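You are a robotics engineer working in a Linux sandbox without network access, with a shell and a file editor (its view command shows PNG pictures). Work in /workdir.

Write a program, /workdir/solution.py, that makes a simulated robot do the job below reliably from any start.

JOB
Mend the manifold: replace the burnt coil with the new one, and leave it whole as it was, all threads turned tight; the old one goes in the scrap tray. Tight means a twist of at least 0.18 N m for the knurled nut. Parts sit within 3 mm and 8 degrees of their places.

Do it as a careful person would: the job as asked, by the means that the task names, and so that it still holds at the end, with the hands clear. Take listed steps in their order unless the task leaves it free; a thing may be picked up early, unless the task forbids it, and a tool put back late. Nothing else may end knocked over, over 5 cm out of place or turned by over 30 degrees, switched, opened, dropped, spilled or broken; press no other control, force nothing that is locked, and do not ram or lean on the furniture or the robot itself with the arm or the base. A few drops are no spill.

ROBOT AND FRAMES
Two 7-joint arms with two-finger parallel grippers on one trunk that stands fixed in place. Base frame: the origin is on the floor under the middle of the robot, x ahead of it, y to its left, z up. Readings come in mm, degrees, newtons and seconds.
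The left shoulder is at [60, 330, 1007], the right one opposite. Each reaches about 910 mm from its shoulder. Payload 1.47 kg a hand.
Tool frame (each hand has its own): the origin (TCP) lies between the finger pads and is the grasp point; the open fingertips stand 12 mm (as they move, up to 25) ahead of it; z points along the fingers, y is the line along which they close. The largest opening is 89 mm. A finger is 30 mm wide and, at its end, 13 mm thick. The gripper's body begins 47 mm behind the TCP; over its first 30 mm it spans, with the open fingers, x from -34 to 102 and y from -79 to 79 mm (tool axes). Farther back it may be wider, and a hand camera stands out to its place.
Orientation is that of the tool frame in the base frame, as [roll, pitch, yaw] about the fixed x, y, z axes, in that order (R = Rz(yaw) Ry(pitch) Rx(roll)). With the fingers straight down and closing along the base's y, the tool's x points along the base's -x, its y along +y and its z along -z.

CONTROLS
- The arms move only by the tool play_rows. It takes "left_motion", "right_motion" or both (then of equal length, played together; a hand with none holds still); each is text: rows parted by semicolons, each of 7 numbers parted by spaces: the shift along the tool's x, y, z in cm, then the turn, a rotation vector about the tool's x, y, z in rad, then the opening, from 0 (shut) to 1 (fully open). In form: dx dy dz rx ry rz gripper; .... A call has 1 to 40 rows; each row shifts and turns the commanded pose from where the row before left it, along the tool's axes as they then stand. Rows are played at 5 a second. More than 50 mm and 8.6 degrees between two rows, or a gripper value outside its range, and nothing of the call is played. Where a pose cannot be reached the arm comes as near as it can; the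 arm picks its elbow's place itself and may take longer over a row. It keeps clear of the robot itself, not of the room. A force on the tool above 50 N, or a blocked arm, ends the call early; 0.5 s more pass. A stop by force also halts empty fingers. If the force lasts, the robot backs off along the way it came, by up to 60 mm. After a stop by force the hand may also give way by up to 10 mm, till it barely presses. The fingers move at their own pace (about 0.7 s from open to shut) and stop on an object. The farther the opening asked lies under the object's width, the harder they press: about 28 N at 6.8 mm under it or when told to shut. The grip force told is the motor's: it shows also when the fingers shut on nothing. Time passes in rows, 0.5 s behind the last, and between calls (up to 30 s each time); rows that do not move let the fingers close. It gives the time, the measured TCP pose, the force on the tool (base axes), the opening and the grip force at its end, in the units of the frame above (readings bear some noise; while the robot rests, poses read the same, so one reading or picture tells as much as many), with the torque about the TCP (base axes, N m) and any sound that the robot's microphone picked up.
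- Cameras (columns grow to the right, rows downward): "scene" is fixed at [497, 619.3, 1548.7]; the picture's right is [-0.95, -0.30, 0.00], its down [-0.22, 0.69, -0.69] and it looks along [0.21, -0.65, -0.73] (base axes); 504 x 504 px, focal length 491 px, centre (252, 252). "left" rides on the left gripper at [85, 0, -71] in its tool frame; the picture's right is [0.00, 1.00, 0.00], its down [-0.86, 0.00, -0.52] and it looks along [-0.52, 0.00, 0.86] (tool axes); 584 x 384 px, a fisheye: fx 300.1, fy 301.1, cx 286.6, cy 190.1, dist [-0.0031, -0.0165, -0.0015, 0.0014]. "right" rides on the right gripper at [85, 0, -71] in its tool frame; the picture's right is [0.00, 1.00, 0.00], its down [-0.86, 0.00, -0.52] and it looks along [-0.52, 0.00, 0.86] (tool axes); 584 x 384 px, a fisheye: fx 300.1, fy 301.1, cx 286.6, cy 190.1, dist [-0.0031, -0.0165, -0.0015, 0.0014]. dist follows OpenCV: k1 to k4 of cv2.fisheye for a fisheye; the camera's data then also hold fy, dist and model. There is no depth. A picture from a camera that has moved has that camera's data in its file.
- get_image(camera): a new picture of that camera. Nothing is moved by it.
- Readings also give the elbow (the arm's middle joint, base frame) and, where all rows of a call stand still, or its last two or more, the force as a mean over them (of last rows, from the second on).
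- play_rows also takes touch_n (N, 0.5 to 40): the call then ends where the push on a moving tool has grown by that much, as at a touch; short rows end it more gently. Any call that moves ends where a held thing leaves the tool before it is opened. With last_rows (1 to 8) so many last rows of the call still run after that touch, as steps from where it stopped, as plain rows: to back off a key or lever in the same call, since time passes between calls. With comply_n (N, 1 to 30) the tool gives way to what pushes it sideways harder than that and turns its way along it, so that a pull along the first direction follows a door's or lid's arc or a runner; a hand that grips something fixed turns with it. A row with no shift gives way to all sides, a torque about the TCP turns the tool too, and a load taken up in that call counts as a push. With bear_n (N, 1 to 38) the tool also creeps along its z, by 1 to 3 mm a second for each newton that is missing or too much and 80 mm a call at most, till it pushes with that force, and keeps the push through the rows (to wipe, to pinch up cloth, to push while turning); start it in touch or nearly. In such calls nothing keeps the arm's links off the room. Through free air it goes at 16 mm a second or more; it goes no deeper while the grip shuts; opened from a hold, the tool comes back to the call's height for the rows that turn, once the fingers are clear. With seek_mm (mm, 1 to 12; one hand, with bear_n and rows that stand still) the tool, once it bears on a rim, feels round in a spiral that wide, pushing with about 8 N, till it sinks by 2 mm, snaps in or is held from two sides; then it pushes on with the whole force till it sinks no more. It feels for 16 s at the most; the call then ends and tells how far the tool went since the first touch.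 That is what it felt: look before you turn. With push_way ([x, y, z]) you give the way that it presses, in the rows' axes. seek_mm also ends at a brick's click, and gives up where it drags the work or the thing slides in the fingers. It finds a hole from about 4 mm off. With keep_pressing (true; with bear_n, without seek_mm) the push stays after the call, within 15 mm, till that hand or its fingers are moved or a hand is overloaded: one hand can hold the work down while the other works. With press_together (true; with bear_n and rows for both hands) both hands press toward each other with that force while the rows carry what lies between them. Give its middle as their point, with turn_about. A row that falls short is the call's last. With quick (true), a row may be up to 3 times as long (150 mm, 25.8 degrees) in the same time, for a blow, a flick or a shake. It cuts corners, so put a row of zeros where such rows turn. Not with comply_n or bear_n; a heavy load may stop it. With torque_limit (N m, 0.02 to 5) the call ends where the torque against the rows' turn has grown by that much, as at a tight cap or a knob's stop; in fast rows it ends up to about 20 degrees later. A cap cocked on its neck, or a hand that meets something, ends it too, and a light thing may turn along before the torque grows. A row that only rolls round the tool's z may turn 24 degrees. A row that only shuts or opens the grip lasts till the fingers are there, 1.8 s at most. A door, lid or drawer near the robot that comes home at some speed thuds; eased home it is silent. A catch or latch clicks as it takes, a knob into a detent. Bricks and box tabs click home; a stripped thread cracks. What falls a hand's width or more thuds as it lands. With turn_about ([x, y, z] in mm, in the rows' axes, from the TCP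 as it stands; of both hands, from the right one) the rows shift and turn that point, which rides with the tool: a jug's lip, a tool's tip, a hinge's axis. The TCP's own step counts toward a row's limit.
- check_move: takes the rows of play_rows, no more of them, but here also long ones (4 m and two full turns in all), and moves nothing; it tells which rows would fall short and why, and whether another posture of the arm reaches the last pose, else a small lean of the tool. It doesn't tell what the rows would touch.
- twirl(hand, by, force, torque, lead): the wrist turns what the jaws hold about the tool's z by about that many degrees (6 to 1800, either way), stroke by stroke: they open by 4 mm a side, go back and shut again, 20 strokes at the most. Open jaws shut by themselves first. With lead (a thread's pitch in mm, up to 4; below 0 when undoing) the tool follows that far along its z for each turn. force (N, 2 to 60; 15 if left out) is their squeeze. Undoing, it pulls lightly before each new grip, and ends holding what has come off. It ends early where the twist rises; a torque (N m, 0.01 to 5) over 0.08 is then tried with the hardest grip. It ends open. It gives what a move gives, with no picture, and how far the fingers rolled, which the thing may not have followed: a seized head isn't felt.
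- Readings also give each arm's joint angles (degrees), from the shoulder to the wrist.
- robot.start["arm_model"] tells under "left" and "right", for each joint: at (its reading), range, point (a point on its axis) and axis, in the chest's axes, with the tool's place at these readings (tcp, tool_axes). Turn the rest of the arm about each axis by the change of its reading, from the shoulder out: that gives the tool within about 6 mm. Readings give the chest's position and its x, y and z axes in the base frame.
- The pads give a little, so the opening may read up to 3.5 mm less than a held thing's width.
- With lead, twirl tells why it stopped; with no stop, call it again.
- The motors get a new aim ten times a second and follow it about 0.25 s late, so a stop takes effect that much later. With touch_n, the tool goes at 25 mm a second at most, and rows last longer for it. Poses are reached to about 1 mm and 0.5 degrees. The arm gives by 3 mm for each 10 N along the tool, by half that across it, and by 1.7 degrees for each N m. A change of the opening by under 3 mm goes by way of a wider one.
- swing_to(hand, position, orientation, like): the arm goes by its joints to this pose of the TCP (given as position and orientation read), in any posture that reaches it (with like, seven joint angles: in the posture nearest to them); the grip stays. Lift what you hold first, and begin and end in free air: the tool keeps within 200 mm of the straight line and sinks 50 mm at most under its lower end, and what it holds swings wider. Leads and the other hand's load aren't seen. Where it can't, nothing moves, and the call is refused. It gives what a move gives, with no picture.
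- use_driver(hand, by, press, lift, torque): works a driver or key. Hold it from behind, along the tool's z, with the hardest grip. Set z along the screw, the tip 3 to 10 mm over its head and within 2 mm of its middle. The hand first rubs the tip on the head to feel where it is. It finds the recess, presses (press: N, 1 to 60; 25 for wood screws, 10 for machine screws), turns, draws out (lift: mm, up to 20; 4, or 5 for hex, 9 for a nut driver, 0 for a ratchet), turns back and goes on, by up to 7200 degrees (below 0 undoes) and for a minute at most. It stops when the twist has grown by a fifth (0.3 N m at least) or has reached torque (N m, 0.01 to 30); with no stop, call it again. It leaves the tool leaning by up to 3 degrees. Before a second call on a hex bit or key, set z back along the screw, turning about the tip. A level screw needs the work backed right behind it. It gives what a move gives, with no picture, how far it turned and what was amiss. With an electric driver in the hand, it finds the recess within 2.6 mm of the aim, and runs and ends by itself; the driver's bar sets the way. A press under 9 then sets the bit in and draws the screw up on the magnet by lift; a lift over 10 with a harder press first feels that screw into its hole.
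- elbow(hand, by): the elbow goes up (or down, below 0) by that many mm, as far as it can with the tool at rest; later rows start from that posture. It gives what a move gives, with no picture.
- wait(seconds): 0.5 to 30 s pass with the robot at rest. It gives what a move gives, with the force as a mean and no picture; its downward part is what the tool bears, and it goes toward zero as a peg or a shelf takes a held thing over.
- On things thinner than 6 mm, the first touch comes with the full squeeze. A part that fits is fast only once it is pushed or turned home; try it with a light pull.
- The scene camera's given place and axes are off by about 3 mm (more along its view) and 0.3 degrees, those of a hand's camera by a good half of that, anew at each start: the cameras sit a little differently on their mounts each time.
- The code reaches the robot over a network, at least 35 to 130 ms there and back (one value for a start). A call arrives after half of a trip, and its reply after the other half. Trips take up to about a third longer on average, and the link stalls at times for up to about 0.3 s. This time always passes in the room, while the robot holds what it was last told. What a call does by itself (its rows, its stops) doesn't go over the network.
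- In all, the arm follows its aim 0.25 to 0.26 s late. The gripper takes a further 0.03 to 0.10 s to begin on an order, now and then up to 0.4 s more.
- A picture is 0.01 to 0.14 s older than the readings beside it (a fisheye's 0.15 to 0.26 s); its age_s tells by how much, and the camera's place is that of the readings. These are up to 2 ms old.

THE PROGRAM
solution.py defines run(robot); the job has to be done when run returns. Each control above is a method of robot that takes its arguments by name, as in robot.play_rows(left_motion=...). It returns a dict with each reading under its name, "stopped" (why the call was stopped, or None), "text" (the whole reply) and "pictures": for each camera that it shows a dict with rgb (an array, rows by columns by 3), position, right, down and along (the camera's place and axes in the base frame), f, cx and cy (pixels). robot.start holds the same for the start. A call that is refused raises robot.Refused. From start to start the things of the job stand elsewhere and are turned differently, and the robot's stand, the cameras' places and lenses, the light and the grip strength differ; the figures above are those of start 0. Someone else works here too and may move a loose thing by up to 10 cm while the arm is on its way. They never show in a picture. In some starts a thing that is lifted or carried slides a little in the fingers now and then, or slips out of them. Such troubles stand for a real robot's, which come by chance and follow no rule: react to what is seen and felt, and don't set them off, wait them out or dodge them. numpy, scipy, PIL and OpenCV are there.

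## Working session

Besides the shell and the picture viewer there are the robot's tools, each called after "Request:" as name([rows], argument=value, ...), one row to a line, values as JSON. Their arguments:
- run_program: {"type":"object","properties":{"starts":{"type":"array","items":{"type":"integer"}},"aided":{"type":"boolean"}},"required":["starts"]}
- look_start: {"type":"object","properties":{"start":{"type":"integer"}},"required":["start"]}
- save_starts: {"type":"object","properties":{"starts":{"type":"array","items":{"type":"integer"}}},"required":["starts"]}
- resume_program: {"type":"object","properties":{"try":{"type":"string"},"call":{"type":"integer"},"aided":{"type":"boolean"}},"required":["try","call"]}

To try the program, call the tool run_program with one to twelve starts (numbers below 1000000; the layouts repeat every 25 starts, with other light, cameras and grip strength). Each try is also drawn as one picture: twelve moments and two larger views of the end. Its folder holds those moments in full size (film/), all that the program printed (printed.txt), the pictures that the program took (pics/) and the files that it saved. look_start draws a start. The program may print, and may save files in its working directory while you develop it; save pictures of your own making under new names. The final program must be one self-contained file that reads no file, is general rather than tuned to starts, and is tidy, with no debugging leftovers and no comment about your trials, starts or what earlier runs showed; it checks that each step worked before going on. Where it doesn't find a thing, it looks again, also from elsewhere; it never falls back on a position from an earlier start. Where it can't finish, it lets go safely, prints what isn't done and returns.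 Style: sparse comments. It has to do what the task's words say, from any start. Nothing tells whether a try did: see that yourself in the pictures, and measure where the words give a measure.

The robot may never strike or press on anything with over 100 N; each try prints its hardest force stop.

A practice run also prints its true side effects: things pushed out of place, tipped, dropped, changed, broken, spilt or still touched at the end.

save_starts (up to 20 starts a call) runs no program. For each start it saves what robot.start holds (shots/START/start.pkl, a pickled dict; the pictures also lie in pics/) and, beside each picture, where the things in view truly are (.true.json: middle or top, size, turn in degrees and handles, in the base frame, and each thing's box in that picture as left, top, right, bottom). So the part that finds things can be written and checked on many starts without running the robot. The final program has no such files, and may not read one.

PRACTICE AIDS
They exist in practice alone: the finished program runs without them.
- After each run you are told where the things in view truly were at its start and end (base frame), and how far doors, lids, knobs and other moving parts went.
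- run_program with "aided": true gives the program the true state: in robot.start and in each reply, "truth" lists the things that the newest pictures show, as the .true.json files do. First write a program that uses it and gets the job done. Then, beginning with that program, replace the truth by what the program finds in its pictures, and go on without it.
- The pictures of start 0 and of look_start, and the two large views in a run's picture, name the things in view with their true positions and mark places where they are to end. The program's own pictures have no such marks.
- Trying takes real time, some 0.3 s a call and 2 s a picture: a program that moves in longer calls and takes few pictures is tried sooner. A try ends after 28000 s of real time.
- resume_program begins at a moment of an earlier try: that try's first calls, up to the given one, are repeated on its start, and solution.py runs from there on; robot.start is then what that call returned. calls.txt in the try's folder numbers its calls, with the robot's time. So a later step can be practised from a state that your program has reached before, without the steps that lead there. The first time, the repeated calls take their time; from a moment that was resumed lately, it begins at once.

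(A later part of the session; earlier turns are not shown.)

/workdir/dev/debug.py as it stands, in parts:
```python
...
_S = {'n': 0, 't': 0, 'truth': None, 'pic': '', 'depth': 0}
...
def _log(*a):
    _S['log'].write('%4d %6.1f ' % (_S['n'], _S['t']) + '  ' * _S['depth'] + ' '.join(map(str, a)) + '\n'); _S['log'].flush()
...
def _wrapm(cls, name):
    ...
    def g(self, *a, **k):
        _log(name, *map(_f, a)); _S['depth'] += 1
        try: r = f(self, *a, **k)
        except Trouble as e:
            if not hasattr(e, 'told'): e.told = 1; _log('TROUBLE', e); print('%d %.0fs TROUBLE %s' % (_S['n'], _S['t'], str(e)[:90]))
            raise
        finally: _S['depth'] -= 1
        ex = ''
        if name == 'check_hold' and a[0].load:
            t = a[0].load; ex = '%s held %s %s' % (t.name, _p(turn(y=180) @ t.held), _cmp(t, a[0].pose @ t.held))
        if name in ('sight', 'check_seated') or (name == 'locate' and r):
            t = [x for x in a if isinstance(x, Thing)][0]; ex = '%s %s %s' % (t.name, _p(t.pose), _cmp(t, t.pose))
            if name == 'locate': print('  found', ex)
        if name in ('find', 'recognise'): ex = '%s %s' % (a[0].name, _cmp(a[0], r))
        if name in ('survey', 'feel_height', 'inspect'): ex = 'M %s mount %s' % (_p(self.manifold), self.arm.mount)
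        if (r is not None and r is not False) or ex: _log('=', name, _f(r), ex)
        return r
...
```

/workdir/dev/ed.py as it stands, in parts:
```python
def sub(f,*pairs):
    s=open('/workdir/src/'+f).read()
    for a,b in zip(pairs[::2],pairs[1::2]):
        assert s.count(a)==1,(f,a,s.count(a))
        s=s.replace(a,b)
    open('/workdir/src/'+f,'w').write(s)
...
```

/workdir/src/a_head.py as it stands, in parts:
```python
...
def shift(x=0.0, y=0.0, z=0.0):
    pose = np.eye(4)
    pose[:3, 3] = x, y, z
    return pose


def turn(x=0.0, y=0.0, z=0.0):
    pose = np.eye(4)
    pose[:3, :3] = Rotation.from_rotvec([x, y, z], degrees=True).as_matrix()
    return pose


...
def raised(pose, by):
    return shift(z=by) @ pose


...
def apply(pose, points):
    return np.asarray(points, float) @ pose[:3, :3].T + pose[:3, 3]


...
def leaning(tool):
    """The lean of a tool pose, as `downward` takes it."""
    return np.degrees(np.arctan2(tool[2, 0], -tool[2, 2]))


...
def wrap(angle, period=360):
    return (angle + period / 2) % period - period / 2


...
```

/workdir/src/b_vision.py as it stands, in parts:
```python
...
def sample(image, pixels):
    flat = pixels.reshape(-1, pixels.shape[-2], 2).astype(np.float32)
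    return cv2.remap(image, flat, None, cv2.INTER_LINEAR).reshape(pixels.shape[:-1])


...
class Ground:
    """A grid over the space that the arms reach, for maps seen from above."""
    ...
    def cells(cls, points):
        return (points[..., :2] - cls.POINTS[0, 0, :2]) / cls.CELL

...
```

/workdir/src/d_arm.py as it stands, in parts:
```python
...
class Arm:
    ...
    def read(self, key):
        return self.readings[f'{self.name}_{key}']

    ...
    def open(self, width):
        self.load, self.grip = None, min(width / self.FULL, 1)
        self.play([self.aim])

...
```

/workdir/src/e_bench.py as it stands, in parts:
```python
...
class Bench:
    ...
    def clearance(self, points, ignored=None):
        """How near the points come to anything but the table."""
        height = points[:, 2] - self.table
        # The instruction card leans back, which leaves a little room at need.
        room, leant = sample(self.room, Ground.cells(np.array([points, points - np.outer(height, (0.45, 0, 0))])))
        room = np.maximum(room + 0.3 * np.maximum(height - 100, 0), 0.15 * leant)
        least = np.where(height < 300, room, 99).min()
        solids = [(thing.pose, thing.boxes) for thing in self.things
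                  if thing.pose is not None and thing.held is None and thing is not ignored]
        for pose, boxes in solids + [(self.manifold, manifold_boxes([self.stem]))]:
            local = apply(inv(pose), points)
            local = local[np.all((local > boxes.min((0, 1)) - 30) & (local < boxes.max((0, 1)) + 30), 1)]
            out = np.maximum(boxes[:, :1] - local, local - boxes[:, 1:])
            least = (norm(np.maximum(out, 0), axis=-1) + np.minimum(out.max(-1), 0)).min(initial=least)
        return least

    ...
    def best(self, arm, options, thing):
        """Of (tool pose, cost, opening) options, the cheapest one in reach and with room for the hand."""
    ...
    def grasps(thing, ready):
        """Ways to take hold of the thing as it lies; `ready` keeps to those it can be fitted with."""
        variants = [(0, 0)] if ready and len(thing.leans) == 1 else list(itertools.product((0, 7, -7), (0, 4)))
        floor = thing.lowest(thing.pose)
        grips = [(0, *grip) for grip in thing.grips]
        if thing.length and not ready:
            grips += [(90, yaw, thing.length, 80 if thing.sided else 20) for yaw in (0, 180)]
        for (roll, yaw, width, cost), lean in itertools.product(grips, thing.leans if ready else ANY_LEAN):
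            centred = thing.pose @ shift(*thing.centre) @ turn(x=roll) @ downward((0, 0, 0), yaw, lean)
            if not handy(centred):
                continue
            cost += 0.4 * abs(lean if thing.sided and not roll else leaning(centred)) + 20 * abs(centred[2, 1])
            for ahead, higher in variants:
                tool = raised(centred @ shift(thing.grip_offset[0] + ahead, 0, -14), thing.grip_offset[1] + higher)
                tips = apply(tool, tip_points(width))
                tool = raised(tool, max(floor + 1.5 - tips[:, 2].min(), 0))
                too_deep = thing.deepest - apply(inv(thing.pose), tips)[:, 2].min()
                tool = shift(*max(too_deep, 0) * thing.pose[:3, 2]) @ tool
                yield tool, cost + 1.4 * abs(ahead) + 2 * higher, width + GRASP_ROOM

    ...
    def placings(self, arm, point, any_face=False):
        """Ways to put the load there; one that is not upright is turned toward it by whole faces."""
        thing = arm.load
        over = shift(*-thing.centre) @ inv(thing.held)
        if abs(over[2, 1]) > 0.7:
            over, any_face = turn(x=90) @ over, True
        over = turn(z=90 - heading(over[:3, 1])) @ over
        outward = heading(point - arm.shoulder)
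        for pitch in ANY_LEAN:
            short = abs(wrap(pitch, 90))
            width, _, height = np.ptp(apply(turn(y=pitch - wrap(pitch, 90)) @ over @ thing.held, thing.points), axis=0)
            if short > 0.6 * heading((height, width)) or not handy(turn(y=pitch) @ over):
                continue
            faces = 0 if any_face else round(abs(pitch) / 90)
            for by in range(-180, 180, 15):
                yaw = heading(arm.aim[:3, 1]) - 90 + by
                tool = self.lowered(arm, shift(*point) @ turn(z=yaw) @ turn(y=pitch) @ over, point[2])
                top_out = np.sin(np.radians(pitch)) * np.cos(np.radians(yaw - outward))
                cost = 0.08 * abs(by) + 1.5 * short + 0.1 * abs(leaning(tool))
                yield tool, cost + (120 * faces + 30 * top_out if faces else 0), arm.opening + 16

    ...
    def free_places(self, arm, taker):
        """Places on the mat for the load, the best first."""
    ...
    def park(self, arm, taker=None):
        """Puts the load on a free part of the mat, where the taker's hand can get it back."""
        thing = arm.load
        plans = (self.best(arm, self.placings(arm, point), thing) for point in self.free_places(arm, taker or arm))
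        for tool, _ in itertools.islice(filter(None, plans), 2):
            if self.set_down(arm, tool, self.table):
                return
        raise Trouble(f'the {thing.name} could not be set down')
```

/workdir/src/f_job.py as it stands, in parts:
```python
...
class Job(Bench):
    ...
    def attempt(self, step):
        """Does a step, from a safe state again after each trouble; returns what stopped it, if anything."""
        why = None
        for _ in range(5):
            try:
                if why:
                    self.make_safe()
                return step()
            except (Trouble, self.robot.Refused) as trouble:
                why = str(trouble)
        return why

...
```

```bash
cd /workdir; cat src/b_vision.py; ls runs; df -h . | tail -1
```

```text
# Pictures

def ramp(values, low, high):
    return np.clip((values - low) / (high - low), 0, 1).astype(np.float32)


def sample(image, pixels):
    flat = pixels.reshape(-1, pixels.shape[-2], 2).astype(np.float32)
    return cv2.remap(image, flat, None, cv2.INTER_LINEAR).reshape(pixels.shape[:-1])


class View:
    """A picture with its camera's model. `mount` is that camera's shared mounting error."""

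    def __init__(self, picture, mount, opening=None):
        u, _, vt = np.linalg.svd(np.array([picture[k] for k in ('right', 'down', 'along')]).T)
        self.given = shift(*picture['position'])
        self.given[:3, :3] = u @ vt
        self.mount = mount
        self.focal = np.array([picture['f'], picture.get('fy', picture['f'])])
        self.centre = np.array([picture['cx'], picture['cy']])
        self.lens = picture['dist'] if picture.get('model') == 'fisheye' else None
        self.read_colours(np.asarray(picture['rgb'], np.float32))
        self.opening, self.fingers = opening, np.zeros_like(self.usable)
        if opening is not None:
            self.mask_gripper()

    def read_colours(self, rgb):
        """Balances the picture on the green mat, then makes edge and colour class maps."""
        rgb = cv2.GaussianBlur(rgb, (0, 0), 0.7) + 4
        r, g, b = cv2.split(rgb)
        rows, columns = np.indices(g.shape)
        corner = np.hypot(columns - self.centre[0], rows - self.centre[1]) > g.shape[1] / 2
        self.usable = 1 - (corner & (cv2.erode(g, np.ones((7, 7))) < 10)).astype(np.float32)
        self.usable[[0, 1, -2, -1]] = self.usable[:, [0, 1, -2, -1]] = 0
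        green = (g > 1.08 * r) & (g > 1.03 * b) & (g > 50)
        mat = np.median(rgb[green], axis=0) if green.sum() > 2000 else np.array([125, 150, 130])
        r, g, b = cv2.split((rgb / mat * [0.77, 1, 0.86]).astype(np.float32))
        value = np.maximum(np.maximum(r, g), b)
        warm, cold = np.log(r / g), np.log(b / g)
        self.edges = {
            'blue': (b - (r + g) / 2) / (value + 0.5),
            'brass': ((r + g) / 2 - b) / (value + 0.5),
            'red': (r - g) / (value + 0.5),
            'dark': -0.5 * np.log(value + 0.4),
            'pale': (r + b) - 1.5 * g,
        }
        self.edges['brown'] = 0.6 * self.edges['dark'] - 0.35 * np.minimum(np.abs(warm - 0.25), 0.5)
        self.classes = {
            'blue': ramp(cold, 0.1, 0.3) * ramp(warm, 0.1, 0) * ramp(warm + cold, -0.6, -0.4),
            'brass': ramp(cold, -0.3, -0.42) * ramp(warm, 0.4, 0.3) * ramp(warm, -0.15, -0.05),
            'red': ramp(warm, 0.35, 0.55) * ramp(cold, -0.35, -0.2),
            'dark': ramp(value, 0.45, 0.35) * ramp(np.abs(cold), 0.3, 0.2),
            'brown': ramp(np.abs(warm - 0.26), 0.3, 0.22) * ramp(cold, 0.03, -0.05) * ramp(value, 0.8, 0.6),
            'mat': ramp(np.hypot(warm + 0.26, cold + 0.15), 0.17, 0.11) * ramp(value, 0.3, 0.4),
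        }
        # Polished brass glares white.
        glare = cv2.dilate(cv2.blur(self.classes['brass'], (3, 3)), np.ones((45, 45))) > 0.6
        glare = glare * ramp(np.minimum(r, g), 1.05, 1.45)
        self.classes['shiny'] = np.maximum(self.classes['brass'], glare)
        self.edges['shiny'] = np.maximum(self.edges['brass'], 0.35 * glare - 0.03)

    def mask_gripper(self):
        tool = self.given @ inv(HAND_CAMERA)
        for low, high in finger_boxes(self.opening):
            points = self.project(apply(tool, block(low, high, 12)))
            cv2.fillConvexPoly(self.fingers, cv2.convexHull(points.astype(np.int32)), 1)
        self.usable[-22:] = 0

    def hide(self, colour, points):
        """Takes that colour out of the picture where the points are."""
        cv2.fillConvexPoly(self.classes[colour], cv2.convexHull(self.project(points).astype(np.int32)), 0)

    def sees(self, points, pixels):
        """Whether the pixels show these points; the fingers hide nothing that is between them."""
        seen = sample(self.usable, pixels)
        if self.opening is not None:
            aside = np.abs(apply(HAND_CAMERA @ inv(self.given), points)[..., 1]) > self.opening / 2 + 3
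            seen = seen * (1 - aside * sample(self.fingers, pixels))
        return seen

    @property
    def pose(self):
        return self.given @ nudge(self.mount)

    def project(self, points, pose=None):
        local = apply(inv(self.pose if pose is None else pose), points)
        if self.lens is None:
            return local[..., :2] / np.maximum(local[..., 2:], 1) * self.focal + self.centre
        radius = np.maximum(norm(local[..., :2], axis=-1, keepdims=True), 1e-9)
        angle = np.minimum(np.arctan2(radius, local[..., 2:]), 1.5)
        bent = angle * np.polyval([*self.lens[::-1], 1], angle ** 2)
        return local[..., :2] / radius * bent * self.focal + self.centre

    def magnification(self, point):
        return self.focal[0] / norm(self.given[:3, 3] - point)

    def shows(self, colour, points):
        """How far the points have that colour, and whether they are in the picture."""
        pixels = self.project(points)
        seen = self.sees(points, pixels)
        return sample(self.classes[colour], pixels) * seen, seen


class Solid:
    """The outline of a convex body."""

    def __init__(self, colour, *faces, spacing=2.5):
        self.colour, self.spacing = colour, spacing
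        self.corners = np.vstack(faces)
        hull = ConvexHull(self.corners)
        self.planes = hull.equations
        self.links = np.array([(face, other, *np.delete(hull.simplices[face], k))
                               for face, others in enumerate(hull.neighbors)
                               for k, other in enumerate(others) if face < other])

    def outline(self, eye):
        front = self.planes[:, :3] @ eye + self.planes[:, 3] > 0
        rim = self.links[front[self.links[:, 0]] != front[self.links[:, 1]]]
        points, tangents = along(self.corners[rim[:, 2]], self.corners[rim[:, 3]], self.spacing)
        return points, tangents, points - self.corners.mean(0)

    def stands_out(self, pose, view):
        """The share of the outline that has the body's colour within it and not around it."""
        points, _, outward = self.outline(apply(inv(pose), view.pose[:3, 3]))
        within, around = view.shows(self.colour, apply(pose, [points - 0.2 * outward,
                                                              points + 0.6 * outward]))[0]
        return np.mean(within * (1 - around))


class Ring:
    """The border of a patch of colour, or of a gap in it, on a top face (side 1) or an underside."""

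    def __init__(self, colour, corners, side=1, filled=True):
        self.colour, self.side, self.normal = colour, side, UP if filled else -UP
        self.points, self.tangents = along(corners, np.roll(corners, -1, 0), 2.5)

    def outline(self, eye):
        seen = slice(None) if self.side * unit(eye - self.points[0])[2] > 0.25 else slice(0)
        return self.points[seen], self.tangents[seen], np.cross(self.tangents[seen], self.normal)


class Frame:
    """Both sides of a thin bar that runs round a loop."""

    def __init__(self, colour, corners, radius):
        self.colour, self.radius = colour, radius
        self.points, self.tangents = along(corners, np.roll(corners, -1, 0), 5)

    def outline(self, eye):
        out = unit(np.cross(self.tangents, self.points - eye))
        out = np.vstack([out, -out])
        return np.tile(self.points, (2, 1)) + self.radius * out, np.tile(self.tangents, (2, 1)), out


def match_edges(part, pose, view, search):
    """Pairs the part's outline with the picture's edges within `search` pixels across it."""
    points, tangents, outward = part.outline(apply(inv(pose), view.pose[:3, 3]))
    if not len(points):
        return None
    pixels, ahead, outer = view.project(apply(
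        pose, [points, points + 0.1 * tangents, points + 0.1 * unit(outward)]))
    normals = unit((ahead - pixels) @ [[0, 1], [-1, 0]])
    normals *= np.sign(np.sum(normals * (outer - pixels), 1, keepdims=True))
    steps = np.arange(-search - 1.5, search + 1.6, 0.5)
    lines = pixels[:, None] + steps[:, None] * normals[:, None]
    profile = sample(view.edges[part.colour], lines)
    usable = view.sees(apply(pose, points)[:, None], lines) > 0.9
    fall = (profile[:, :-4] - profile[:, 4:]) * (usable[:, :-4] & usable[:, 4:])
    steps, inner = steps[3:-3], fall[:, 1:-1]
    peaks = inner * (inner >= fall[:, :-2]) * (inner > fall[:, 2:])
    best = np.argmax(np.sqrt(np.clip(peaks, 0, 0.3)) * np.exp(-0.5 * (steps / search) ** 2), 1)
    before, top, after = (fall[np.arange(len(fall)), best + k] for k in range(3))
    offset = steps[best] + 0.25 * (after - before) / np.maximum(2 * top - before - after, 1e-6)
    strength = ramp(peaks[np.arange(len(fall)), best], 0.03, 0.1)
    keep = usable[:, usable.shape[1] // 2]
    offset = np.where(strength > 0, offset, 0)
    target = np.sum(normals * pixels, 1) + offset
    return points[keep], normals[keep], target[keep], strength[keep], offset[keep]


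def hits(parts, pose, views, search=2):
    """For each point of the outline, how well an edge bears it out."""
    pairs = filter(None, [match_edges(part, pose, view, search) for part in parts for view in views])
    return np.concatenate([strength * ramp(np.abs(offset), 0.8 * search, 0.5 * search)
                           for *_, strength, offset in pairs])


def portion(found):
    return found.sum() / max(len(found), 20)


def fit(parts, pose, views, spread, searches=(10, 6, 4, 3, 2), calibrate=False, pivot=None):
    """Fits a model to the pictures' edges; returns its pose and the share of edges found.

    `spread` tells how far each of the six coordinates about `pivot` may be off (0 is fixed).
    With `calibrate` the camera's mounting error is fitted too.
    """
    spread = np.array(spread, float)
    pivot = shift(*pose[:3, 3]) if pivot is None else pivot
    free, local = np.flatnonzero(spread), inv(pivot) @ pose
    mount = views[0].mount
    values = np.r_[np.zeros(len(free)), mount / MOUNT_SPREAD if calibrate else []]

    def posed(values):
        six = np.zeros(6)
        six[free] = values[:len(free)] * spread[free]
        return pivot @ nudge(six) @ local

    def matches(search):
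        found = []
        for view in views:
            pairs = [match_edges(part, posed(values), view, search) for part in parts]
            found.append((view, *map(np.concatenate, zip(*filter(None, pairs)))))
        return found

    def errors(values, found, scale):
        if calibrate:
            mount[:] = values[len(free):] * MOUNT_SPREAD
        pose, terms = posed(values), [values]
        for view, points, normals, target, strength, _ in found:
            miss = (np.sum(normals * view.project(apply(pose, points)), 1) - target) / scale
            terms.append(strength * miss / np.sqrt(1 + miss ** 2))
        return np.concatenate(terms)

    for search in searches:
        arguments = matches(search), search / 3
        values = least_squares(errors, values, args=arguments, method='lm', ftol=1e-3).x
        errors(values, *arguments)
    return posed(values), portion(hits(parts, posed(values), views))


def best_fit(parts, guesses, views, spread, pivot=None, tries=3):
    """Fits the most promising of many first guesses."""
    leading = sorted(guesses, key=lambda pose: portion(hits(parts, pose, views, 5)))[-tries:]
    fits = [fit(parts, pose, views, spread, pivot=pivot) for pose in leading]
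    return max(fits, key=lambda item: np.sum(hits(parts, item[0], views) - 0.4))


class Ground:
    """A grid over the space that the arms reach, for maps seen from above."""
    CELL = 4.0
    XS, YS = np.arange(300, 1100, CELL), np.arange(-800, 800, CELL)
    POINTS = np.stack(np.meshgrid(XS, YS, [0.0]), -1)[:, :, 0]

    @classmethod
    def colour(cls, view, colour, height):
        return view.shows(colour, cls.POINTS + height * UP)

    @classmethod
    def blur(cls, image, radius):
        return cv2.GaussianBlur(image, (0, 0), radius / cls.CELL)

    @classmethod
    def cells(cls, points):
        return (points[..., :2] - cls.POINTS[0, 0, :2]) / cls.CELL

    @classmethod
    def distance(cls, mask):
        """How far each cell is from the nearest one of the mask."""
        return cls.CELL * cv2.distanceTransform((~mask).astype(np.uint8), cv2.DIST_L2, 5)

    @classmethod
    def spots(cls, views, colour, height, radius):
        """How much each cell looks like a lone patch of that colour and size."""
        total, seen = 0, 0.3
        for view in views:
            image, usable = cls.colour(view, colour, height)
            total = total + np.maximum(cls.blur(image, 0.5 * radius) - cls.blur(image, 2 * radius), 0)
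            seen = seen + usable
        return total / seen

    @classmethod
    def peak(cls, score):
        where = np.unravel_index(np.argmax(score), score.shape)
        return cls.POINTS[where], score[where]


def spot_manifold(views, tables):
    """Searches for a black handle over a row of brass nuts and blue coils."""
    found = []
    yaws = np.arange(-180, 0, 3)
    steps = np.array([turn(z=yaw)[:3, 0] for yaw in yaws])
    for table in tables:
        handle = Ground.spots(views, 'dark', table + HOOD_SEAT + 100, 14)
        nuts = Ground.spots(views, 'brass', table + SEAT + COIL_HEIGHT + 9, 12)
        coils = Ground.spots(views, 'blue', table + SEAT + COIL_HEIGHT / 2, 18)
        stems = np.sqrt(nuts * coils) + 0.3 * (nuts + coils)
        points = Ground.POINTS.reshape(-1, 1, 3)[np.argsort(handle, axis=None)[-3000:]]
        a, b, c = (sample(stems, Ground.cells(points + k * STEM_PITCH * steps)) for k in (-1, 0, 1))
        bar = sum(sample(handle, Ground.cells(points + d * steps)) for d in (-20, 0, 20)) / 3
        score = np.cbrt(bar * (a * b + b * c + a * c))
        i, k = np.unravel_index(np.argmax(score), score.shape)
        found.append((shift(*points[i, 0, :2], table) @ turn(z=yaws[k]), score[i, k]))
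    return max(found, key=lambda item: item[1])
003_start0
004_start0
005_start0
006_start0
007_start0
008_start0
009_start0
010_start0
011_start0
012_start0
013_start0
014_start1
014_start13
014_start14
014_start16
014_start17
014_start19
014_start21
014_start24
014_start3
014_start4
014_start7
014_start9
015_start1
016_start0
016_start16
016_start17
016_start4
016_start6
016_start9
017_start0
017_start16
017_start17
017_start2
017_start3
017_start32
017_start36
017_start4
017_start47
017_start49
017_start5
017_start9
018_start7
019_start0
019_start7
020_start0
020_start4
020_start7
020_start9
021_start0
021_start16
021_start4
021_start5
022_start5
023_start16
024_start16
025_start16
026_start16
027_start16
028_start16
029_start16
030_start4
031_start4
032_start1
032_start10
032_start11
032_start12
032_start2
032_start3
032_start6
032_start8
033_start1
034_start1
035_start1
/dev/vda        252G  2.6G   79G   4% /
```

```bash
cd /workdir; cat dev/ed.py; cat > dev/tmp2.py <<'EOF'
exec(open('/workdir/dev/ed.py').read())
sub('f_job.py', '''            except (Trouble, self.robot.Refused) as trouble:
                why = str(trouble)
''', '''            except Exception as trouble:
                why = str(trouble) or repr(trouble)
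''')
EOF
python3 dev/tmp2.py
python3 - <<'EOF'
p='/workdir/dev/debug.py'
s=open(p).read()
s=s.replace('''            raise
        finally: _S['depth'] -= 1
''','''            raise
        except Exception as e:
            if not hasattr(e, 'told'): e.told = 1; _log('BUG', _tb.format_exc()); print('BUG', _tb.format_exc()[-900:])
            raise
        finally: _S['depth'] -= 1
''')
open(p,'w').write(s)
EOF
grep -n "except" src/*.py; awk 'length>110 {print FILENAME": "FNR": "length}' src/*.py; dev/build; sed -n 140,185p src/e_bench.py
```

```text
def sub(f,*pairs):
    s=open('/workdir/src/'+f).read()
    for a,b in zip(pairs[::2],pairs[1::2]):
        assert s.count(a)==1,(f,a,s.count(a))
        s=s.replace(a,b)
    open('/workdir/src/'+f,'w').write(s)
def between(f,a,b,new):
    s=open('/workdir/src/'+f).read(); i=s.index(a); j=s.index(b,i) if b else len(s)
    open('/workdir/src/'+f,'w').write(s[:i]+new+s[j:])
src/f_job.py:313:            except Exception as trouble:
src/e_bench.py: 62: 114
src/e_bench.py: 280: 111
src/e_bench.py: 289: 111
src/e_bench.py: 291: 115
src/e_bench.py: 394: 119
src/e_bench.py: 448: 115
1735 solution.py
                break
            distance = norm(Ground.POINTS - point, axis=-1)
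            score *= distance > 1.5 * radius
            patch = Ground.POINTS[distance < 3 * radius] + height * UP
            inner = distance[distance < 3 * radius] < 1.8 * radius
            colours = [view.shows(thing.colour, patch[None])[0][0] for view in views]
            view, seen = max(zip(views, colours), key=lambda item: (
                (item[1][inner].mean() - item[1][~inner].mean()) * item[0].magnification(patch[0])))
            point = np.average(patch, 0, seen * inner + 1e-6)
            guesses = [shift(*point[:2], self.table) @ turn(z=yaw) for yaw in range(0, 180, 10)]
            pose, share = best_fit(thing.parts, guesses, [view], thing.spread(ON_TABLE))
            if share * thing.parts[0].stands_out(pose, view) > 0.35 and self.in_view(pose, view):
                return pose if around is None else aligned(pose, around)
        return None

    def sight(self, arm, thing):
        """Looks from where the hand is; tells how far the thing has moved or turned."""
        view, before = arm.look(), thing.pose
        pose, share = fit(thing.parts, before, [view], thing.spread(ON_TABLE))
        if share < 0.55 and share * thing.parts[0].stands_out(pose, view) < 0.35:
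            pose = self.find(thing, [view], before) if tilt(before) < 1 else None
        if pose is None:
            thing.lose()
            return np.inf
        thing.pose = pose
        return max(gap(before, pose))

    def hide_decoys(self, views):
        """Takes the manifold's own coils and brass out of the pictures."""
        decoys = [('shiny', PORT_BOX)]
        for stem in {-1, 0, 1} - {self.stem}:
            decoys += [('blue', coil_box(stem * STEM_PITCH, SEAT)),
                       ('shiny', nut_box(stem * STEM_PITCH, SEAT + COIL_HEIGHT))]
        for view, (colour, (low, high)) in itertools.product(views, decoys):
            view.hide(colour, apply(self.manifold, block(np.subtract(low, 4), np.add(high, 4), 15)))
        return views

    def sightings(self, thing, views):
        """Points in space where the pictures agree on a patch of the thing's colour."""
        heights = self.table + np.arange(6, STEM_TIP + 15 + thing.centre[2], 12)
        each = np.sort([[Ground.spots([view], thing.colour, height, thing.patch) for height in heights]
                        for view in views], axis=0)
        scores = (each[-2] + 0.5 * each[-3]) * (Ground.distance(self.surface) < 20)
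        for _ in range(3):
            level, row, column = np.unravel_index(np.argmax(scores), scores.shape)
            if scores[level, row, column] < 0.12:
```

```bash
cd /workdir; cat > dev/tmp2.py <<'EOF'
exec(open('/workdir/dev/ed.py').read())
sub('e_bench.py', '''        room, leant = sample(self.room, Ground.cells(np.array([points, points - np.outer(height, (0.45, 0, 0))])))
''', '''        ahead = points - np.outer(height, (0.45, 0, 0))
        room, leant = sample(self.room, Ground.cells(np.array([points, ahead])))
''', '''        variants = [(0, 0)] if ready and len(thing.leans) == 1 else list(itertools.product((0, 7, -7), (0, 4)))
''', '''        exact = ready and len(thing.leans) == 1
        variants = [(0, 0)] if exact else list(itertools.product((0, 7, -7), (0, 4)))
''', '''            cost += 0.4 * abs(lean if thing.sided and not roll else leaning(centred)) + 20 * abs(centred[2, 1])
''', '''            cost += 0.4 * abs(lean if thing.sided and not roll else leaning(centred))
            cost += 20 * abs(centred[2, 1])
''', '''                tool = raised(centred @ shift(thing.grip_offset[0] + ahead, 0, -14), thing.grip_offset[1] + higher)
''', '''                tool = centred @ shift(thing.grip_offset[0] + ahead, 0, -14)
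                tool = raised(tool, thing.grip_offset[1] + higher)
''', '''            width, _, height = np.ptp(apply(turn(y=pitch - wrap(pitch, 90)) @ over @ thing.held, thing.points), axis=0)
''', '''            resting = turn(y=pitch - wrap(pitch, 90)) @ over @ thing.held
            width, _, height = np.ptp(apply(resting, thing.points), axis=0)
''', '''        plans = (self.best(arm, self.placings(arm, point), thing) for point in self.free_places(arm, taker or arm))
''', '''        places = self.free_places(arm, taker or arm)
        plans = (self.best(arm, self.placings(arm, point), thing) for point in places)
''')
EOF
python3 dev/tmp2.py; dev/build; cp -r src src_v2
```

```text
1741 solution.py
```

Request:
run_program(starts=[7,9,13,14,15,17,18,19,20,21,22,23], aided=true)

```text
start 7: the program ran to its end; ended at 435 s after 272 calls; force stops 0; side effects: none; picture: runs/036_start7/film.png
truly, at the start (base frame, mm): coil middle [675.0, 158.0, 812.0], turned -90.0 degrees; new coil middle [699.0, 398.0, 756.0], turned -61.0 degrees; coil middle [675.0, 42.0, 812.0], turned -90.0 degrees; clear hood middle [675.0, 100.0, 819.0], turned -90.0 degrees; knurled nut middle [675.0, 158.0, 834.0], turned -90.0 degrees; knurled nut middle [675.0, 100.0, 834.0], turned -90.0 degrees; knurled nut middle [675.0, 42.0, 834.0], turned -90.0 degrees; burnt coil middle [675.0, 100.0, 812.0], turned -90.0 degrees; scrap tray top [692.0, -147.0, 744.0], turned -109.0 degrees
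truly, at the end (base frame, mm): coil middle [675.0, 158.0, 812.0], turned -90.0 degrees; new coil middle [675.0, 100.0, 812.0], turned -93.0 degrees; coil middle [675.0, 42.0, 812.0], turned -90.0 degrees; clear hood middle [676.0, 100.0, 819.0], turned -90.0 degrees; knurled nut middle [675.0, 158.0, 834.0], turned -90.0 degrees; knurled nut middle [675.0, 100.0, 834.0], turned -162.0 degrees; knurled nut middle [675.0, 42.0, 834.0], turned -90.0 degrees; burnt coil middle [685.0, -142.0, 760.0], turned 151.0 degrees; scrap tray top [692.0, -147.0, 744.0], turned -109.0 degrees
  found burnt coil (685.1 -142.4 776.2 y150.8 t179.2) ERR [ 0.35 -0.41  0.25] yaw -0.2 tilt 179.2/0
The manifold is mended.
calls 272 time 435 cpu 23

start 9: the program ran to its end; ended at 446 s after 291 calls; force stops 0; side effects: none; picture: runs/036_start9/film.png
truly, at the start (base frame, mm): coil middle [675.0, 158.0, 812.0], turned -90.0 degrees; new coil middle [537.0, 117.0, 756.0], turned -23.0 degrees; coil middle [675.0, 42.0, 812.0], turned -90.0 degrees; clear hood middle [675.0, 100.0, 819.0], turned -90.0 degrees; knurled nut middle [675.0, 158.0, 834.0], turned -90.0 degrees; knurled nut middle [675.0, 100.0, 834.0], turned -90.0 degrees; knurled nut middle [675.0, 42.0, 834.0], turned -90.0 degrees; burnt coil middle [675.0, 100.0, 812.0], turned -90.0 degrees; scrap tray top [585.0, -195.0, 744.0], turned -67.0 degrees; scrap tray middle [585.0, -195.0, 757.0], turned -67.0 degrees
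truly, at the end (base frame, mm): coil middle [675.0, 158.0, 812.0], turned -90.0 degrees; new coil middle [675.0, 100.0, 812.0], turned 90.0 degrees; coil middle [675.0, 42.0, 812.0], turned -90.0 degrees; clear hood middle [676.0, 99.0, 819.0], turned -90.0 degrees; knurled nut middle [675.0, 158.0, 834.0], turned -90.0 degrees; knurled nut middle [675.0, 100.0, 834.0], turned -158.0 degrees; knurled nut middle [675.0, 42.0, 834.0], turned -90.0 degrees; burnt coil middle [588.0, -198.0, 760.0], turned 15.0 degrees; scrap tray top [585.0, -195.0, 744.0], turned -67.0 degrees
29 48s TROUBLE the hood slipped out of the fingers
  found hood (675.4 108.9 766.6 y-90.2 t0.0) ERR [ 0.38 -1.13 -0.9 ] yaw -0.2 tilt 0.0/2
The manifold is mended.
calls 291 time 446 cpu 25

start 13: the program ran to its end; ended at 442 s after 275 calls; force stops 0; side effects: none; picture: runs/036_start13/film.png
truly, at the start (base frame, mm): coil middle [675.0, 208.0, 812.0], turned -90.0 degrees; new coil middle [746.0, 341.0, 756.0], turned 162.0 degrees; coil middle [675.0, 92.0, 812.0], turned -90.0 degrees; clear hood middle [675.0, 150.0, 819.0], turned -90.0 degrees; knurled nut middle [675.0, 208.0, 834.0], turned -90.0 degrees; knurled nut middle [675.0, 150.0, 834.0], turned -90.0 degrees; knurled nut middle [675.0, 92.0, 834.0], turned -90.0 degrees; burnt coil middle [675.0, 150.0, 812.0], turned -90.0 degrees; scrap tray top [690.0, -92.0, 744.0], turned -67.0 degrees
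truly, at the end (base frame, mm): coil middle [675.0, 208.0, 812.0], turned -90.0 degrees; new coil middle [675.0, 150.0, 812.0], turned 90.0 degrees; coil middle [675.0, 92.0, 812.0], turned -90.0 degrees; clear hood middle [674.0, 149.0, 819.0], turned -90.0 degrees; knurled nut middle [675.0, 208.0, 834.0], turned -90.0 degrees; knurled nut middle [675.0, 150.0, 834.0], turned -157.0 degrees; knurled nut middle [675.0, 92.0, 834.0], turned -90.0 degrees; burnt coil middle [690.0, -93.0, 760.0], turned -162.0 degrees; scrap tray top [690.0, -92.0, 744.0], turned -67.0 degrees
  found burnt coil (689.8 -93.8 772.9 y-163.1 t179.3) ERR [-0.25 -0.59 -3.07] yaw -1.1 tilt 179.3/0
The manifold is mended.
calls 275 time 442 cpu 25

start 14: the program ran to its end; ended at 424 s after 284 calls; force stops 0; side effects: none; picture: runs/036_start14/film.png
truly, at the start (base frame, mm): coil middle [675.0, 308.0, 812.0], turned -90.0 degrees; new coil middle [579.0, 341.0, 756.0], turned 17.0 degrees; coil middle [675.0, 192.0, 812.0], turned -90.0 degrees; clear hood middle [675.0, 250.0, 819.0], turned -90.0 degrees; knurled nut middle [675.0, 308.0, 834.0], turned -90.0 degrees; knurled nut middle [675.0, 250.0, 834.0], turned -90.0 degrees; knurled nut middle [675.0, 192.0, 834.0], turned -90.0 degrees; burnt coil middle [675.0, 250.0, 812.0], turned -90.0 degrees; scrap tray top [693.0, -29.0, 744.0], turned -130.0 degrees
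truly, at the end (base frame, mm): coil middle [675.0, 308.0, 812.0], turned -90.0 degrees; new coil middle [675.0, 250.0, 812.0], turned 88.0 degrees; coil middle [675.0, 192.0, 812.0], turned -90.0 degrees; clear hood middle [676.0, 250.0, 819.0], turned -90.0 degrees; knurled nut middle [675.0, 308.0, 834.0], turned -90.0 degrees; knurled nut middle [675.0, 250.0, 834.0], turned 18.0 degrees; knurled nut middle [675.0, 192.0, 834.0], turned -90.0 degrees; burnt coil middle [691.0, -33.0, 760.0], turned -45.0 degrees; scrap tray top [693.0, -29.0, 744.0], turned -130.0 degrees
165 248s TROUBLE the nut slipped out of the fingers
  found nut (652.9 435.6 739.7 y164.6 t0.0) ERR [-0.11 -0.36  0.53] yaw 0.0 tilt 0.0/0
The manifold is mended.
calls 284 time 424 cpu 24

start 15: the program ran to its end; ended at 416 s after 270 calls; force stops 0; side effects: none; picture: runs/036_start15/film.png
truly, at the start (base frame, mm): coil middle [725.0, 258.0, 812.0], turned -90.0 degrees; new coil middle [622.0, 355.0, 756.0], turned -142.0 degrees; coil middle [725.0, 142.0, 812.0], turned -90.0 degrees; clear hood middle [725.0, 200.0, 819.0], turned -90.0 degrees; knurled nut middle [725.0, 258.0, 834.0], turned -90.0 degrees; knurled nut middle [725.0, 200.0, 834.0], turned -90.0 degrees; knurled nut middle [725.0, 142.0, 834.0], turned -90.0 degrees; burnt coil middle [725.0, 200.0, 812.0], turned -90.0 degrees; scrap tray top [631.0, -31.0, 744.0], turned -64.0 degrees; scrap tray middle [631.0, -31.0, 757.0], turned -64.0 degrees
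truly, at the end (base frame, mm): coil middle [725.0, 258.0, 812.0], turned -90.0 degrees; new coil middle [725.0, 200.0, 812.0], turned -88.0 degrees; coil middle [725.0, 142.0, 812.0], turned -90.0 degrees; clear hood middle [725.0, 200.0, 819.0], turned -90.0 degrees; knurled nut middle [725.0, 258.0, 834.0], turned -90.0 degrees; knurled nut middle [725.0, 200.0, 834.0], turned 111.0 degrees; knurled nut middle [725.0, 142.0, 834.0], turned -90.0 degrees; burnt coil middle [630.0, -33.0, 760.0], turned -150.0 degrees; scrap tray top [631.0, -31.0, 744.0], turned -64.0 degrees
The manifold is mended.
calls 270 time 416 cpu 20

start 17: the program ran to its end; ended at 532 s after 356 calls; force stops 0; side effects: none; picture: runs/036_start17/film.png
truly, at the start (base frame, mm): coil middle [675.0, 208.0, 812.0], turned -90.0 degrees; new coil middle [520.0, 314.0, 756.0], turned 3.0 degrees; coil middle [675.0, 92.0, 812.0], turned -90.0 degrees; clear hood middle [675.0, 150.0, 819.0], turned -90.0 degrees; knurled nut middle [675.0, 208.0, 834.0], turned -90.0 degrees; knurled nut middle [675.0, 150.0, 834.0], turned -90.0 degrees; knurled nut middle [675.0, 92.0, 834.0], turned -90.0 degrees; burnt coil middle [675.0, 150.0, 812.0], turned -90.0 degrees; scrap tray top [778.0, -130.0, 744.0], turned -85.0 degrees
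truly, at the end (base frame, mm): coil middle [675.0, 208.0, 812.0], turned -90.0 degrees; new coil middle [676.0, 150.0, 812.0], turned -92.0 degrees; coil middle [675.0, 92.0, 812.0], turned -90.0 degrees; clear hood middle [675.0, 150.0, 819.0], turned -90.0 degrees; knurled nut middle [675.0, 208.0, 834.0], turned -90.0 degrees; knurled nut middle [675.0, 150.0, 834.0], turned -159.0 degrees; knurled nut middle [675.0, 92.0, 834.0], turned -90.0 degrees; burnt coil middle [783.0, -132.0, 760.0], turned -91.0 degrees; scrap tray top [778.0, -130.0, 744.0], turned -85.0 degrees
114 186s TROUBLE the burnt coil slipped out of the fingers
  found burnt coil (691.0 150.2 812.0 y-90.1 t90.9) ERR [ 0.05  0.2  -0.29] yaw -0.1 tilt 90.9/0
  found burnt coil (782.3 -132.6 775.9 y-91.0 t177.3) ERR [-0.22 -1.2  -0.08] yaw 0.0 tilt 177.3/0
230 349s TROUBLE the fingers missed the nut
  found nut (586.9 332.8 739.6 y111.8 t0.0) ERR [-0.12  0.78  0.44] yaw 0.0 tilt 0.0/0
The manifold is mended.
calls 356 time 532 cpu 26

start 18: the program ran to its end; ended at 441 s after 280 calls; force stops 0; side effects: none; picture: runs/036_start18/film.png
truly, at the start (base frame, mm): coil middle [675.0, 208.0, 812.0], turned -90.0 degrees; new coil middle [545.0, 257.0, 756.0], turned 77.0 degrees; coil middle [675.0, 92.0, 812.0], turned -90.0 degrees; clear hood middle [675.0, 150.0, 819.0], turned -90.0 degrees; knurled nut middle [675.0, 208.0, 834.0], turned -90.0 degrees; knurled nut middle [675.0, 150.0, 834.0], turned -90.0 degrees; knurled nut middle [675.0, 92.0, 834.0], turned -90.0 degrees; burnt coil middle [675.0, 150.0, 812.0], turned -90.0 degrees; scrap tray top [646.0, -123.0, 744.0], turned -107.0 degrees; scrap tray middle [646.0, -123.0, 757.0], turned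 -107.0 degrees
truly, at the end (base frame, mm): coil middle [675.0, 208.0, 812.0], turned -90.0 degrees; new coil middle [675.0, 150.0, 812.0], turned 87.0 degrees; coil middle [675.0, 92.0, 812.0], turned -90.0 degrees; clear hood middle [675.0, 150.0, 819.0], turned -90.0 degrees; knurled nut middle [675.0, 208.0, 834.0], turned -90.0 degrees; knurled nut middle [675.0, 150.0, 834.0], turned 173.0 degrees; knurled nut middle [675.0, 92.0, 834.0], turned -90.0 degrees; burnt coil middle [647.0, -123.0, 760.0], turned 165.0 degrees; scrap tray top [646.0, -123.0, 744.0], turned -107.0 degrees
233 373s TROUBLE the hood slipped out of the fingers
  found hood (690.1 378.1 739.5 y-89.5 t0.0) ERR [0.13 0.1  0.02] yaw 0.5 tilt 0.0/0
The manifold is mended.
calls 280 time 441 cpu 24

start 19: the program ran to its end; ended at 433 s after 274 calls; force stops 0; side effects: none; picture: runs/036_start19/film.png
truly, at the start (base frame, mm): coil middle [675.0, 108.0, 812.0], turned -90.0 degrees; new coil middle [600.0, 348.0, 756.0], turned -128.0 degrees; coil middle [675.0, -8.0, 812.0], turned -90.0 degrees; clear hood middle [675.0, 50.0, 819.0], turned -90.0 degrees; knurled nut middle [675.0, 108.0, 834.0], turned -90.0 degrees; knurled nut middle [675.0, 50.0, 834.0], turned -90.0 degrees; knurled nut middle [675.0, -8.0, 834.0], turned -90.0 degrees; burnt coil middle [675.0, 50.0, 812.0], turned -90.0 degrees; scrap tray top [662.0, -195.0, 744.0], turned -84.0 degrees; scrap tray middle [662.0, -195.0, 757.0], turned -84.0 degrees
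truly, at the end (base frame, mm): coil middle [675.0, 108.0, 812.0], turned -90.0 degrees; new coil middle [675.0, 50.0, 812.0], turned -93.0 degrees; coil middle [675.0, -8.0, 812.0], turned -90.0 degrees; clear hood middle [675.0, 49.0, 819.0], turned -90.0 degrees; knurled nut middle [675.0, 108.0, 834.0], turned -90.0 degrees; knurled nut middle [675.0, 50.0, 834.0], turned -162.0 degrees; knurled nut middle [675.0, -8.0, 834.0], turned -90.0 degrees; burnt coil middle [663.0, -195.0, 760.0], turned -91.0 degrees; scrap tray top [662.0, -195.0, 744.0], turned -84.0 degrees
The manifold is mended.
calls 274 time 433 cpu 19

start 20: the program ran to its end; ended at 432 s after 275 calls; force stops 0; side effects: none; picture: runs/036_start20/film.png
truly, at the start (base frame, mm): coil middle [675.0, 108.0, 812.0], turned -90.0 degrees; new coil middle [543.0, 210.0, 756.0], turned -125.0 degrees; coil middle [675.0, -8.0, 812.0], turned -90.0 degrees; clear hood middle [675.0, 50.0, 819.0], turned -90.0 degrees; knurled nut middle [675.0, 108.0, 834.0], turned -90.0 degrees; knurled nut middle [675.0, 50.0, 834.0], turned -90.0 degrees; knurled nut middle [675.0, -8.0, 834.0], turned -90.0 degrees; burnt coil middle [675.0, 50.0, 812.0], turned -90.0 degrees; scrap tray top [719.0, -196.0, 744.0], turned -81.0 degrees; scrap tray middle [719.0, -196.0, 757.0], turned -81.0 degrees
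truly, at the end (base frame, mm): coil middle [675.0, 108.0, 812.0], turned -90.0 degrees; new coil middle [675.0, 50.0, 812.0], turned -93.0 degrees; coil middle [675.0, -8.0, 812.0], turned -90.0 degrees; clear hood middle [675.0, 49.0, 819.0], turned -90.0 degrees; knurled nut middle [675.0, 108.0, 834.0], turned -90.0 degrees; knurled nut middle [675.0, 50.0, 834.0], turned -102.0 degrees; knurled nut middle [675.0, -8.0, 834.0], turned -90.0 degrees; burnt coil middle [724.0, -198.0, 760.0], turned -90.0 degrees; scrap tray top [719.0, -196.0, 744.0], turned -81.0 degrees
The manifold is mended.
calls 275 time 432 cpu 20

start 21: the program ran to its end; ended at 394 s after 249 calls; force stops 0; side effects: none; picture: runs/036_start21/film.png
truly, at the start (base frame, mm): coil middle [675.0, 208.0, 812.0], turned -90.0 degrees; new coil middle [715.0, 340.0, 756.0], turned -80.0 degrees; coil middle [675.0, 92.0, 812.0], turned -90.0 degrees; clear hood middle [675.0, 150.0, 819.0], turned -90.0 degrees; knurled nut middle [675.0, 208.0, 834.0], turned -90.0 degrees; knurled nut middle [675.0, 150.0, 834.0], turned -90.0 degrees; knurled nut middle [675.0, 92.0, 834.0], turned -90.0 degrees; burnt coil middle [675.0, 150.0, 812.0], turned -90.0 degrees; scrap tray top [599.0, -58.0, 744.0], turned -128.0 degrees; scrap tray middle [599.0, -58.0, 757.0], turned -128.0 degrees
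truly, at the end (base frame, mm): coil middle [675.0, 208.0, 812.0], turned -90.0 degrees; new coil middle [675.0, 150.0, 812.0], turned -87.0 degrees; coil middle [675.0, 92.0, 812.0], turned -90.0 degrees; clear hood middle [675.0, 151.0, 819.0], turned -89.0 degrees; knurled nut middle [675.0, 208.0, 834.0], turned -90.0 degrees; knurled nut middle [675.0, 150.0, 834.0], turned -81.0 degrees; knurled nut middle [675.0, 92.0, 834.0], turned -90.0 degrees; burnt coil middle [601.0, -58.0, 760.0], turned 150.0 degrees; scrap tray top [599.0, -58.0, 744.0], turned -128.0 degrees
The manifold is mended.
calls 249 time 394 cpu 19

start 22: the program ran to its end; ended at 591 s after 411 calls; force stops 0; side effects: vb coil on the floor; picture: runs/036_start22/film.png
truly, at the start (base frame, mm): coil middle [725.0, 258.0, 812.0], turned -90.0 degrees; new coil middle [574.0, 475.0, 756.0], turned -161.0 degrees; coil middle [725.0, 142.0, 812.0], turned -90.0 degrees; clear hood middle [725.0, 200.0, 819.0], turned -90.0 degrees; knurled nut middle [725.0, 258.0, 834.0], turned -90.0 degrees; knurled nut middle [725.0, 200.0, 834.0], turned -90.0 degrees; knurled nut middle [725.0, 142.0, 834.0], turned -90.0 degrees; burnt coil middle [725.0, 200.0, 812.0], turned -90.0 degrees; scrap tray top [637.0, -69.0, 744.0], turned -102.0 degrees; scrap tray middle [637.0, -69.0, 757.0], turned -102.0 degrees
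truly, at the end (base frame, mm): new coil middle [-617.0, 611.0, 13.0], turned 156.0 degrees; coil middle [725.0, 142.0, 812.0], turned -90.0 degrees; clear hood middle [778.0, 438.0, 795.0], turned -95.0 degrees; knurled nut middle [592.0, 200.0, 746.0], turned 72.0 degrees; burnt coil middle [634.0, -66.0, 760.0], turned 165.0 degrees; scrap tray top [637.0, -69.0, 744.0], turned -102.0 degrees
139 215s TROUBLE the new coil slipped out of the fingers
  found new coil (1031.5 601.4 772.0 y-47.8 t143.0) ERR [1638.88   -9.37  746.19] yaw -23.8 tilt 143.0/90
244 366s TROUBLE the new coil cannot be got at
  found new coil (1015.5 556.3 743.4 y10.8 t43.2) ERR [1643.41  -54.97  742.04] yaw 34.8 tilt 43.2/90
268 395s TROUBLE the new coil cannot be got at
  found new coil (1029.9 558.0 771.6 y-46.1 t144.6) ERR [1637.66  -52.57  745.54] yaw -22.1 tilt 144.6/90
302 438s TROUBLE the new coil cannot be got at
  found new coil (1011.4 597.8 746.9 y-40.8 t36.6) ERR [1637.98  -13.51  746.72] yaw -16.8 tilt 36.6/90
408 584s TROUBLE the new coil cannot be got at
Not done: fit the new coil (the new coil cannot be got at); fit and tighten the nut (not reached); put the hood back (not reached).
calls 411 time 591 cpu 70

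start 23: the program ran to its end; ended at 544 s after 343 calls; force stops 0; side effects: none; picture: runs/036_start23/film.png
truly, at the start (base frame, mm): coil middle [675.0, 158.0, 812.0], turned -90.0 degrees; new coil middle [722.0, 354.0, 756.0], turned 54.0 degrees; coil middle [675.0, 42.0, 812.0], turned -90.0 degrees; clear hood middle [675.0, 100.0, 819.0], turned -90.0 degrees; knurled nut middle [675.0, 158.0, 834.0], turned -90.0 degrees; knurled nut middle [675.0, 100.0, 834.0], turned -90.0 degrees; knurled nut middle [675.0, 42.0, 834.0], turned -90.0 degrees; burnt coil middle [675.0, 100.0, 812.0], turned -90.0 degrees; scrap tray top [749.0, -187.0, 744.0], turned -54.0 degrees
truly, at the end (base frame, mm): coil middle [675.0, 158.0, 812.0], turned -90.0 degrees; new coil middle [674.0, 100.0, 812.0], turned 87.0 degrees; coil middle [675.0, 42.0, 812.0], turned -90.0 degrees; clear hood middle [676.0, 99.0, 819.0], turned -90.0 degrees; knurled nut middle [675.0, 158.0, 834.0], turned -90.0 degrees; knurled nut middle [675.0, 100.0, 834.0], turned -150.0 degrees; knurled nut middle [675.0, 42.0, 834.0], turned -90.0 degrees; burnt coil middle [749.0, -191.0, 760.0], turned 165.0 degrees; scrap tray top [749.0, -187.0, 744.0], turned -54.0 degrees
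131 218s TROUBLE the fingers missed the burnt coil
  found burnt coil (574.8 -96.9 771.1 y-104.6 t178.7) ERR [-0.16 -0.29 -0.86] yaw 0.4 tilt 178.7/0
  found burnt coil (747.4 -189.6 774.0 y168.0 t173.0) ERR [-1.04 -0.46 -1.9 ] yaw 3.0 tilt 173.0/0
  found nut (674.7 100.2 827.8 y70.3 t0.0) ERR [-0.32  0.15  0.64] yaw 0.0 tilt 0.0/0
The manifold is mended.
calls 343 time 544 cpu 36
```

```bash
cd /workdir; W=200 dev/lg 036_start22 122 146 all; sed -n 128,142p runs/036_start22/calls.txt | cut -c1-400
```

```text
 122 192.2 > l 1 [636.3,-66.7,781.3] j7 22.1 F [-0.06,-0.1,0.29] tz 0.0 w 33.8 28.2 
 123 192.2 fit (632.6 -65.4 743.4 y165.4 t3.2) 0.44
 123 192.2 bestfit (632.8 -65.5 743.5 y165.5 t3.1) 0.44
 123 192.2 = check_hold 1.83 burnt coil held (0.3 -0.5 -36.8 y0.6 t0.4) ERR [ 0.18 0.19 -0.48] yaw 0.7 tilt 2.0/2
 123 192.2 release left 743.62
 124 194.3 > l 1 [636.3,-66.7,781.3] j7 22.1 F [0.15,0.02,-0.01] tz 0.02 w 49.0 0.1 
 125 195.7 > l 4 [636.3,-67.6,850.9] j7 21.7 F [0.9,0.4,0.1] tz 0.03 w 49.0 0.1 
 125 195.7 = set_down True 
 125 195.7 sight left tray
 126 196.5 > l 1 [636.6,-67.5,851.4] j7 21.7 F [0.14,-0.1,0.23] tz -0.03 w 49.0 0.1 
 127 196.5 fit (636.4 -68.9 739.6 y78.1 t0.0) 0.74
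 127 196.5 = sight 0.08 tray (636.4 -68.9 739.6 y78.1 t0.0) ERR [-0.63 0.12 0.12] yaw 0.1 tilt 0.0/0
 127 196.5 = carry_to_tray True 
 127 196.5 in_tray
 127 196.5 locate burnt coil
 127 196.5 locate tray
 127 196.5 = in_tray True 
 127 196.5 STATE 6
 127 196.5 insert new coil (725.1 200.4 795.6 y-90.1 t0.0)
 127 196.5 fetch left new coil
 127 196.5 locate new coil
 127 196.5 choose_grasp left new coil
 127 196.5 = choose_grasp (left (575.7 475.0 777.6 y110.3 t180.0) 48 True) 
 128 198.0 > l 1 [636.6,-67.5,851.4] j7 21.7 F [0.0,0.02,-0.03] tz 0.01 w 48.3 0.0 
 129 203.4 > l 24 [576.2,474.8,847.4] j7 86.5 F [0.2,-0.3,-0.6] tz -0.02 w 48.3 0.1 
 129 203.4 sight left new coil
 130 204.2 > l 1 [576.1,474.4,847.3] j7 86.6 F [0.12,0.31,-0.17] tz 0.0 w 48.3 0.2 
 131 204.2 fit (574.1 475.4 739.6 y19.5 t0.0) 0.99
 131 204.2 = sight 1.61 new coil (574.1 475.4 739.6 y19.5 t0.0) ERR [ 0.14 0.42 -0.38] yaw 0.5 tilt 0.0/0
 131 204.2 grasp left new coil (574.1 475.4 777.6 y109.5 t180.0) 26 True
 132 205.4 > l 2 [574.8,474.0,810.6] j7 85.2 F [0.1,-0.6,0.0] tz -0.01 w 48.3 0.0 
 133 207.8 > l 9 {touch_n: 3.0} [575.2,476.0,776.4] j7 83.6 F [0.5,0.2,-0.3] tz -0.01 w 48.3 0.0 
 133 207.8 sight left new coil
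 134 208.6 > l 1 [575.4,476.1,776.8] j7 83.6 F [-0.05,-0.35,0.07] tz 0.02 w 48.3 0.0 
 135 208.6 fit (574.2 475.1 739.6 y19.6 t0.0) 0.99
 135 208.6 = sight 0.29 new coil (574.2 475.1 739.6 y19.6 t0.0) ERR [ 0.2 0.14 -0.38] yaw 0.6 tilt 0.0/0
 136 209.9 > l 1 [575.3,476.0,776.7] j7 83.6 F [0.05,-0.18,0.23] tz 0.02 w 25.8 27.9 
 137 210.7 > l 1 [575.3,476.0,776.7] j7 83.6 F [-0.56,-0.15,-0.05] tz 0.03 w 25.8 27.7 
 138 210.7 fit (575.9 475.9 739.6 y19.6 t0.3) 0.90
 138 210.7 present (725.1 200.4 795.6 y-90.1 t0.0) 58.00
 139 215.1 > l 18 [722.4,205.8,905.2] j7 12.9 F [0.0,-0.3,-0.6] tz -0.03 w 0.0 22.9 @18 the held thing left the tool [heard: thud]
 139 215.1 TROUBLE the new coil slipped out of the fingers
 139 215.1 STATE 6
 139 215.1 make_safe
 140 216.6 > l 4 [722.5,208.1,978.9] j7 12.6 F [0.0,-0.6,-0.7] tz 0.02 w 0.0 22.7 
 140 216.6 insert new coil (725.1 200.4 795.6 y-90.1 t0.0)
 140 216.6 fetch left new coil
 140 216.6 locate new coil
 141 218.0 > l 1 [722.5,208.4,979.2] j7 12.6 F [0.01,-0.07,-0.06] tz -0.01 w 88.9 0.1 
 142 221.0 > l 12 [722.5,205.7,988.2] j7 98.1 F [0.2,-0.4,-0.8] tz 0.03 w 88.9 0.0 
 143 221.8 > l 1 [722.5,205.7,988.5] j7 97.9 F [-0.23,0.07,0.07] tz 0.0 w 88.9 0.0 
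 145 224.9 > l 12 [722.4,205.3,989.9] j7 10.9 F [0.0,-0.1,-0.3] tz 0.0 w 88.9 0.0 
 146 225.7 > l 1 [722.4,205.2,989.4] j7 11.1 F [0.14,0.18,0.1] tz -0.01 w 88.9 0.0 
128 198.0 s play_rows
129 203.4 s play_rows
130 204.2 s play_rows
131 204.3 s get_image
132 205.4 s play_rows
133 207.8 s play_rows
134 208.6 s play_rows
135 208.7 s get_image
136 209.9 s play_rows
137 210.7 s play_rows
138 210.8 s get_image
139 215.1 s play_rows
140 216.6 s play_rows
141 218.0 s play_rows
142 221.0 s play_rows
```

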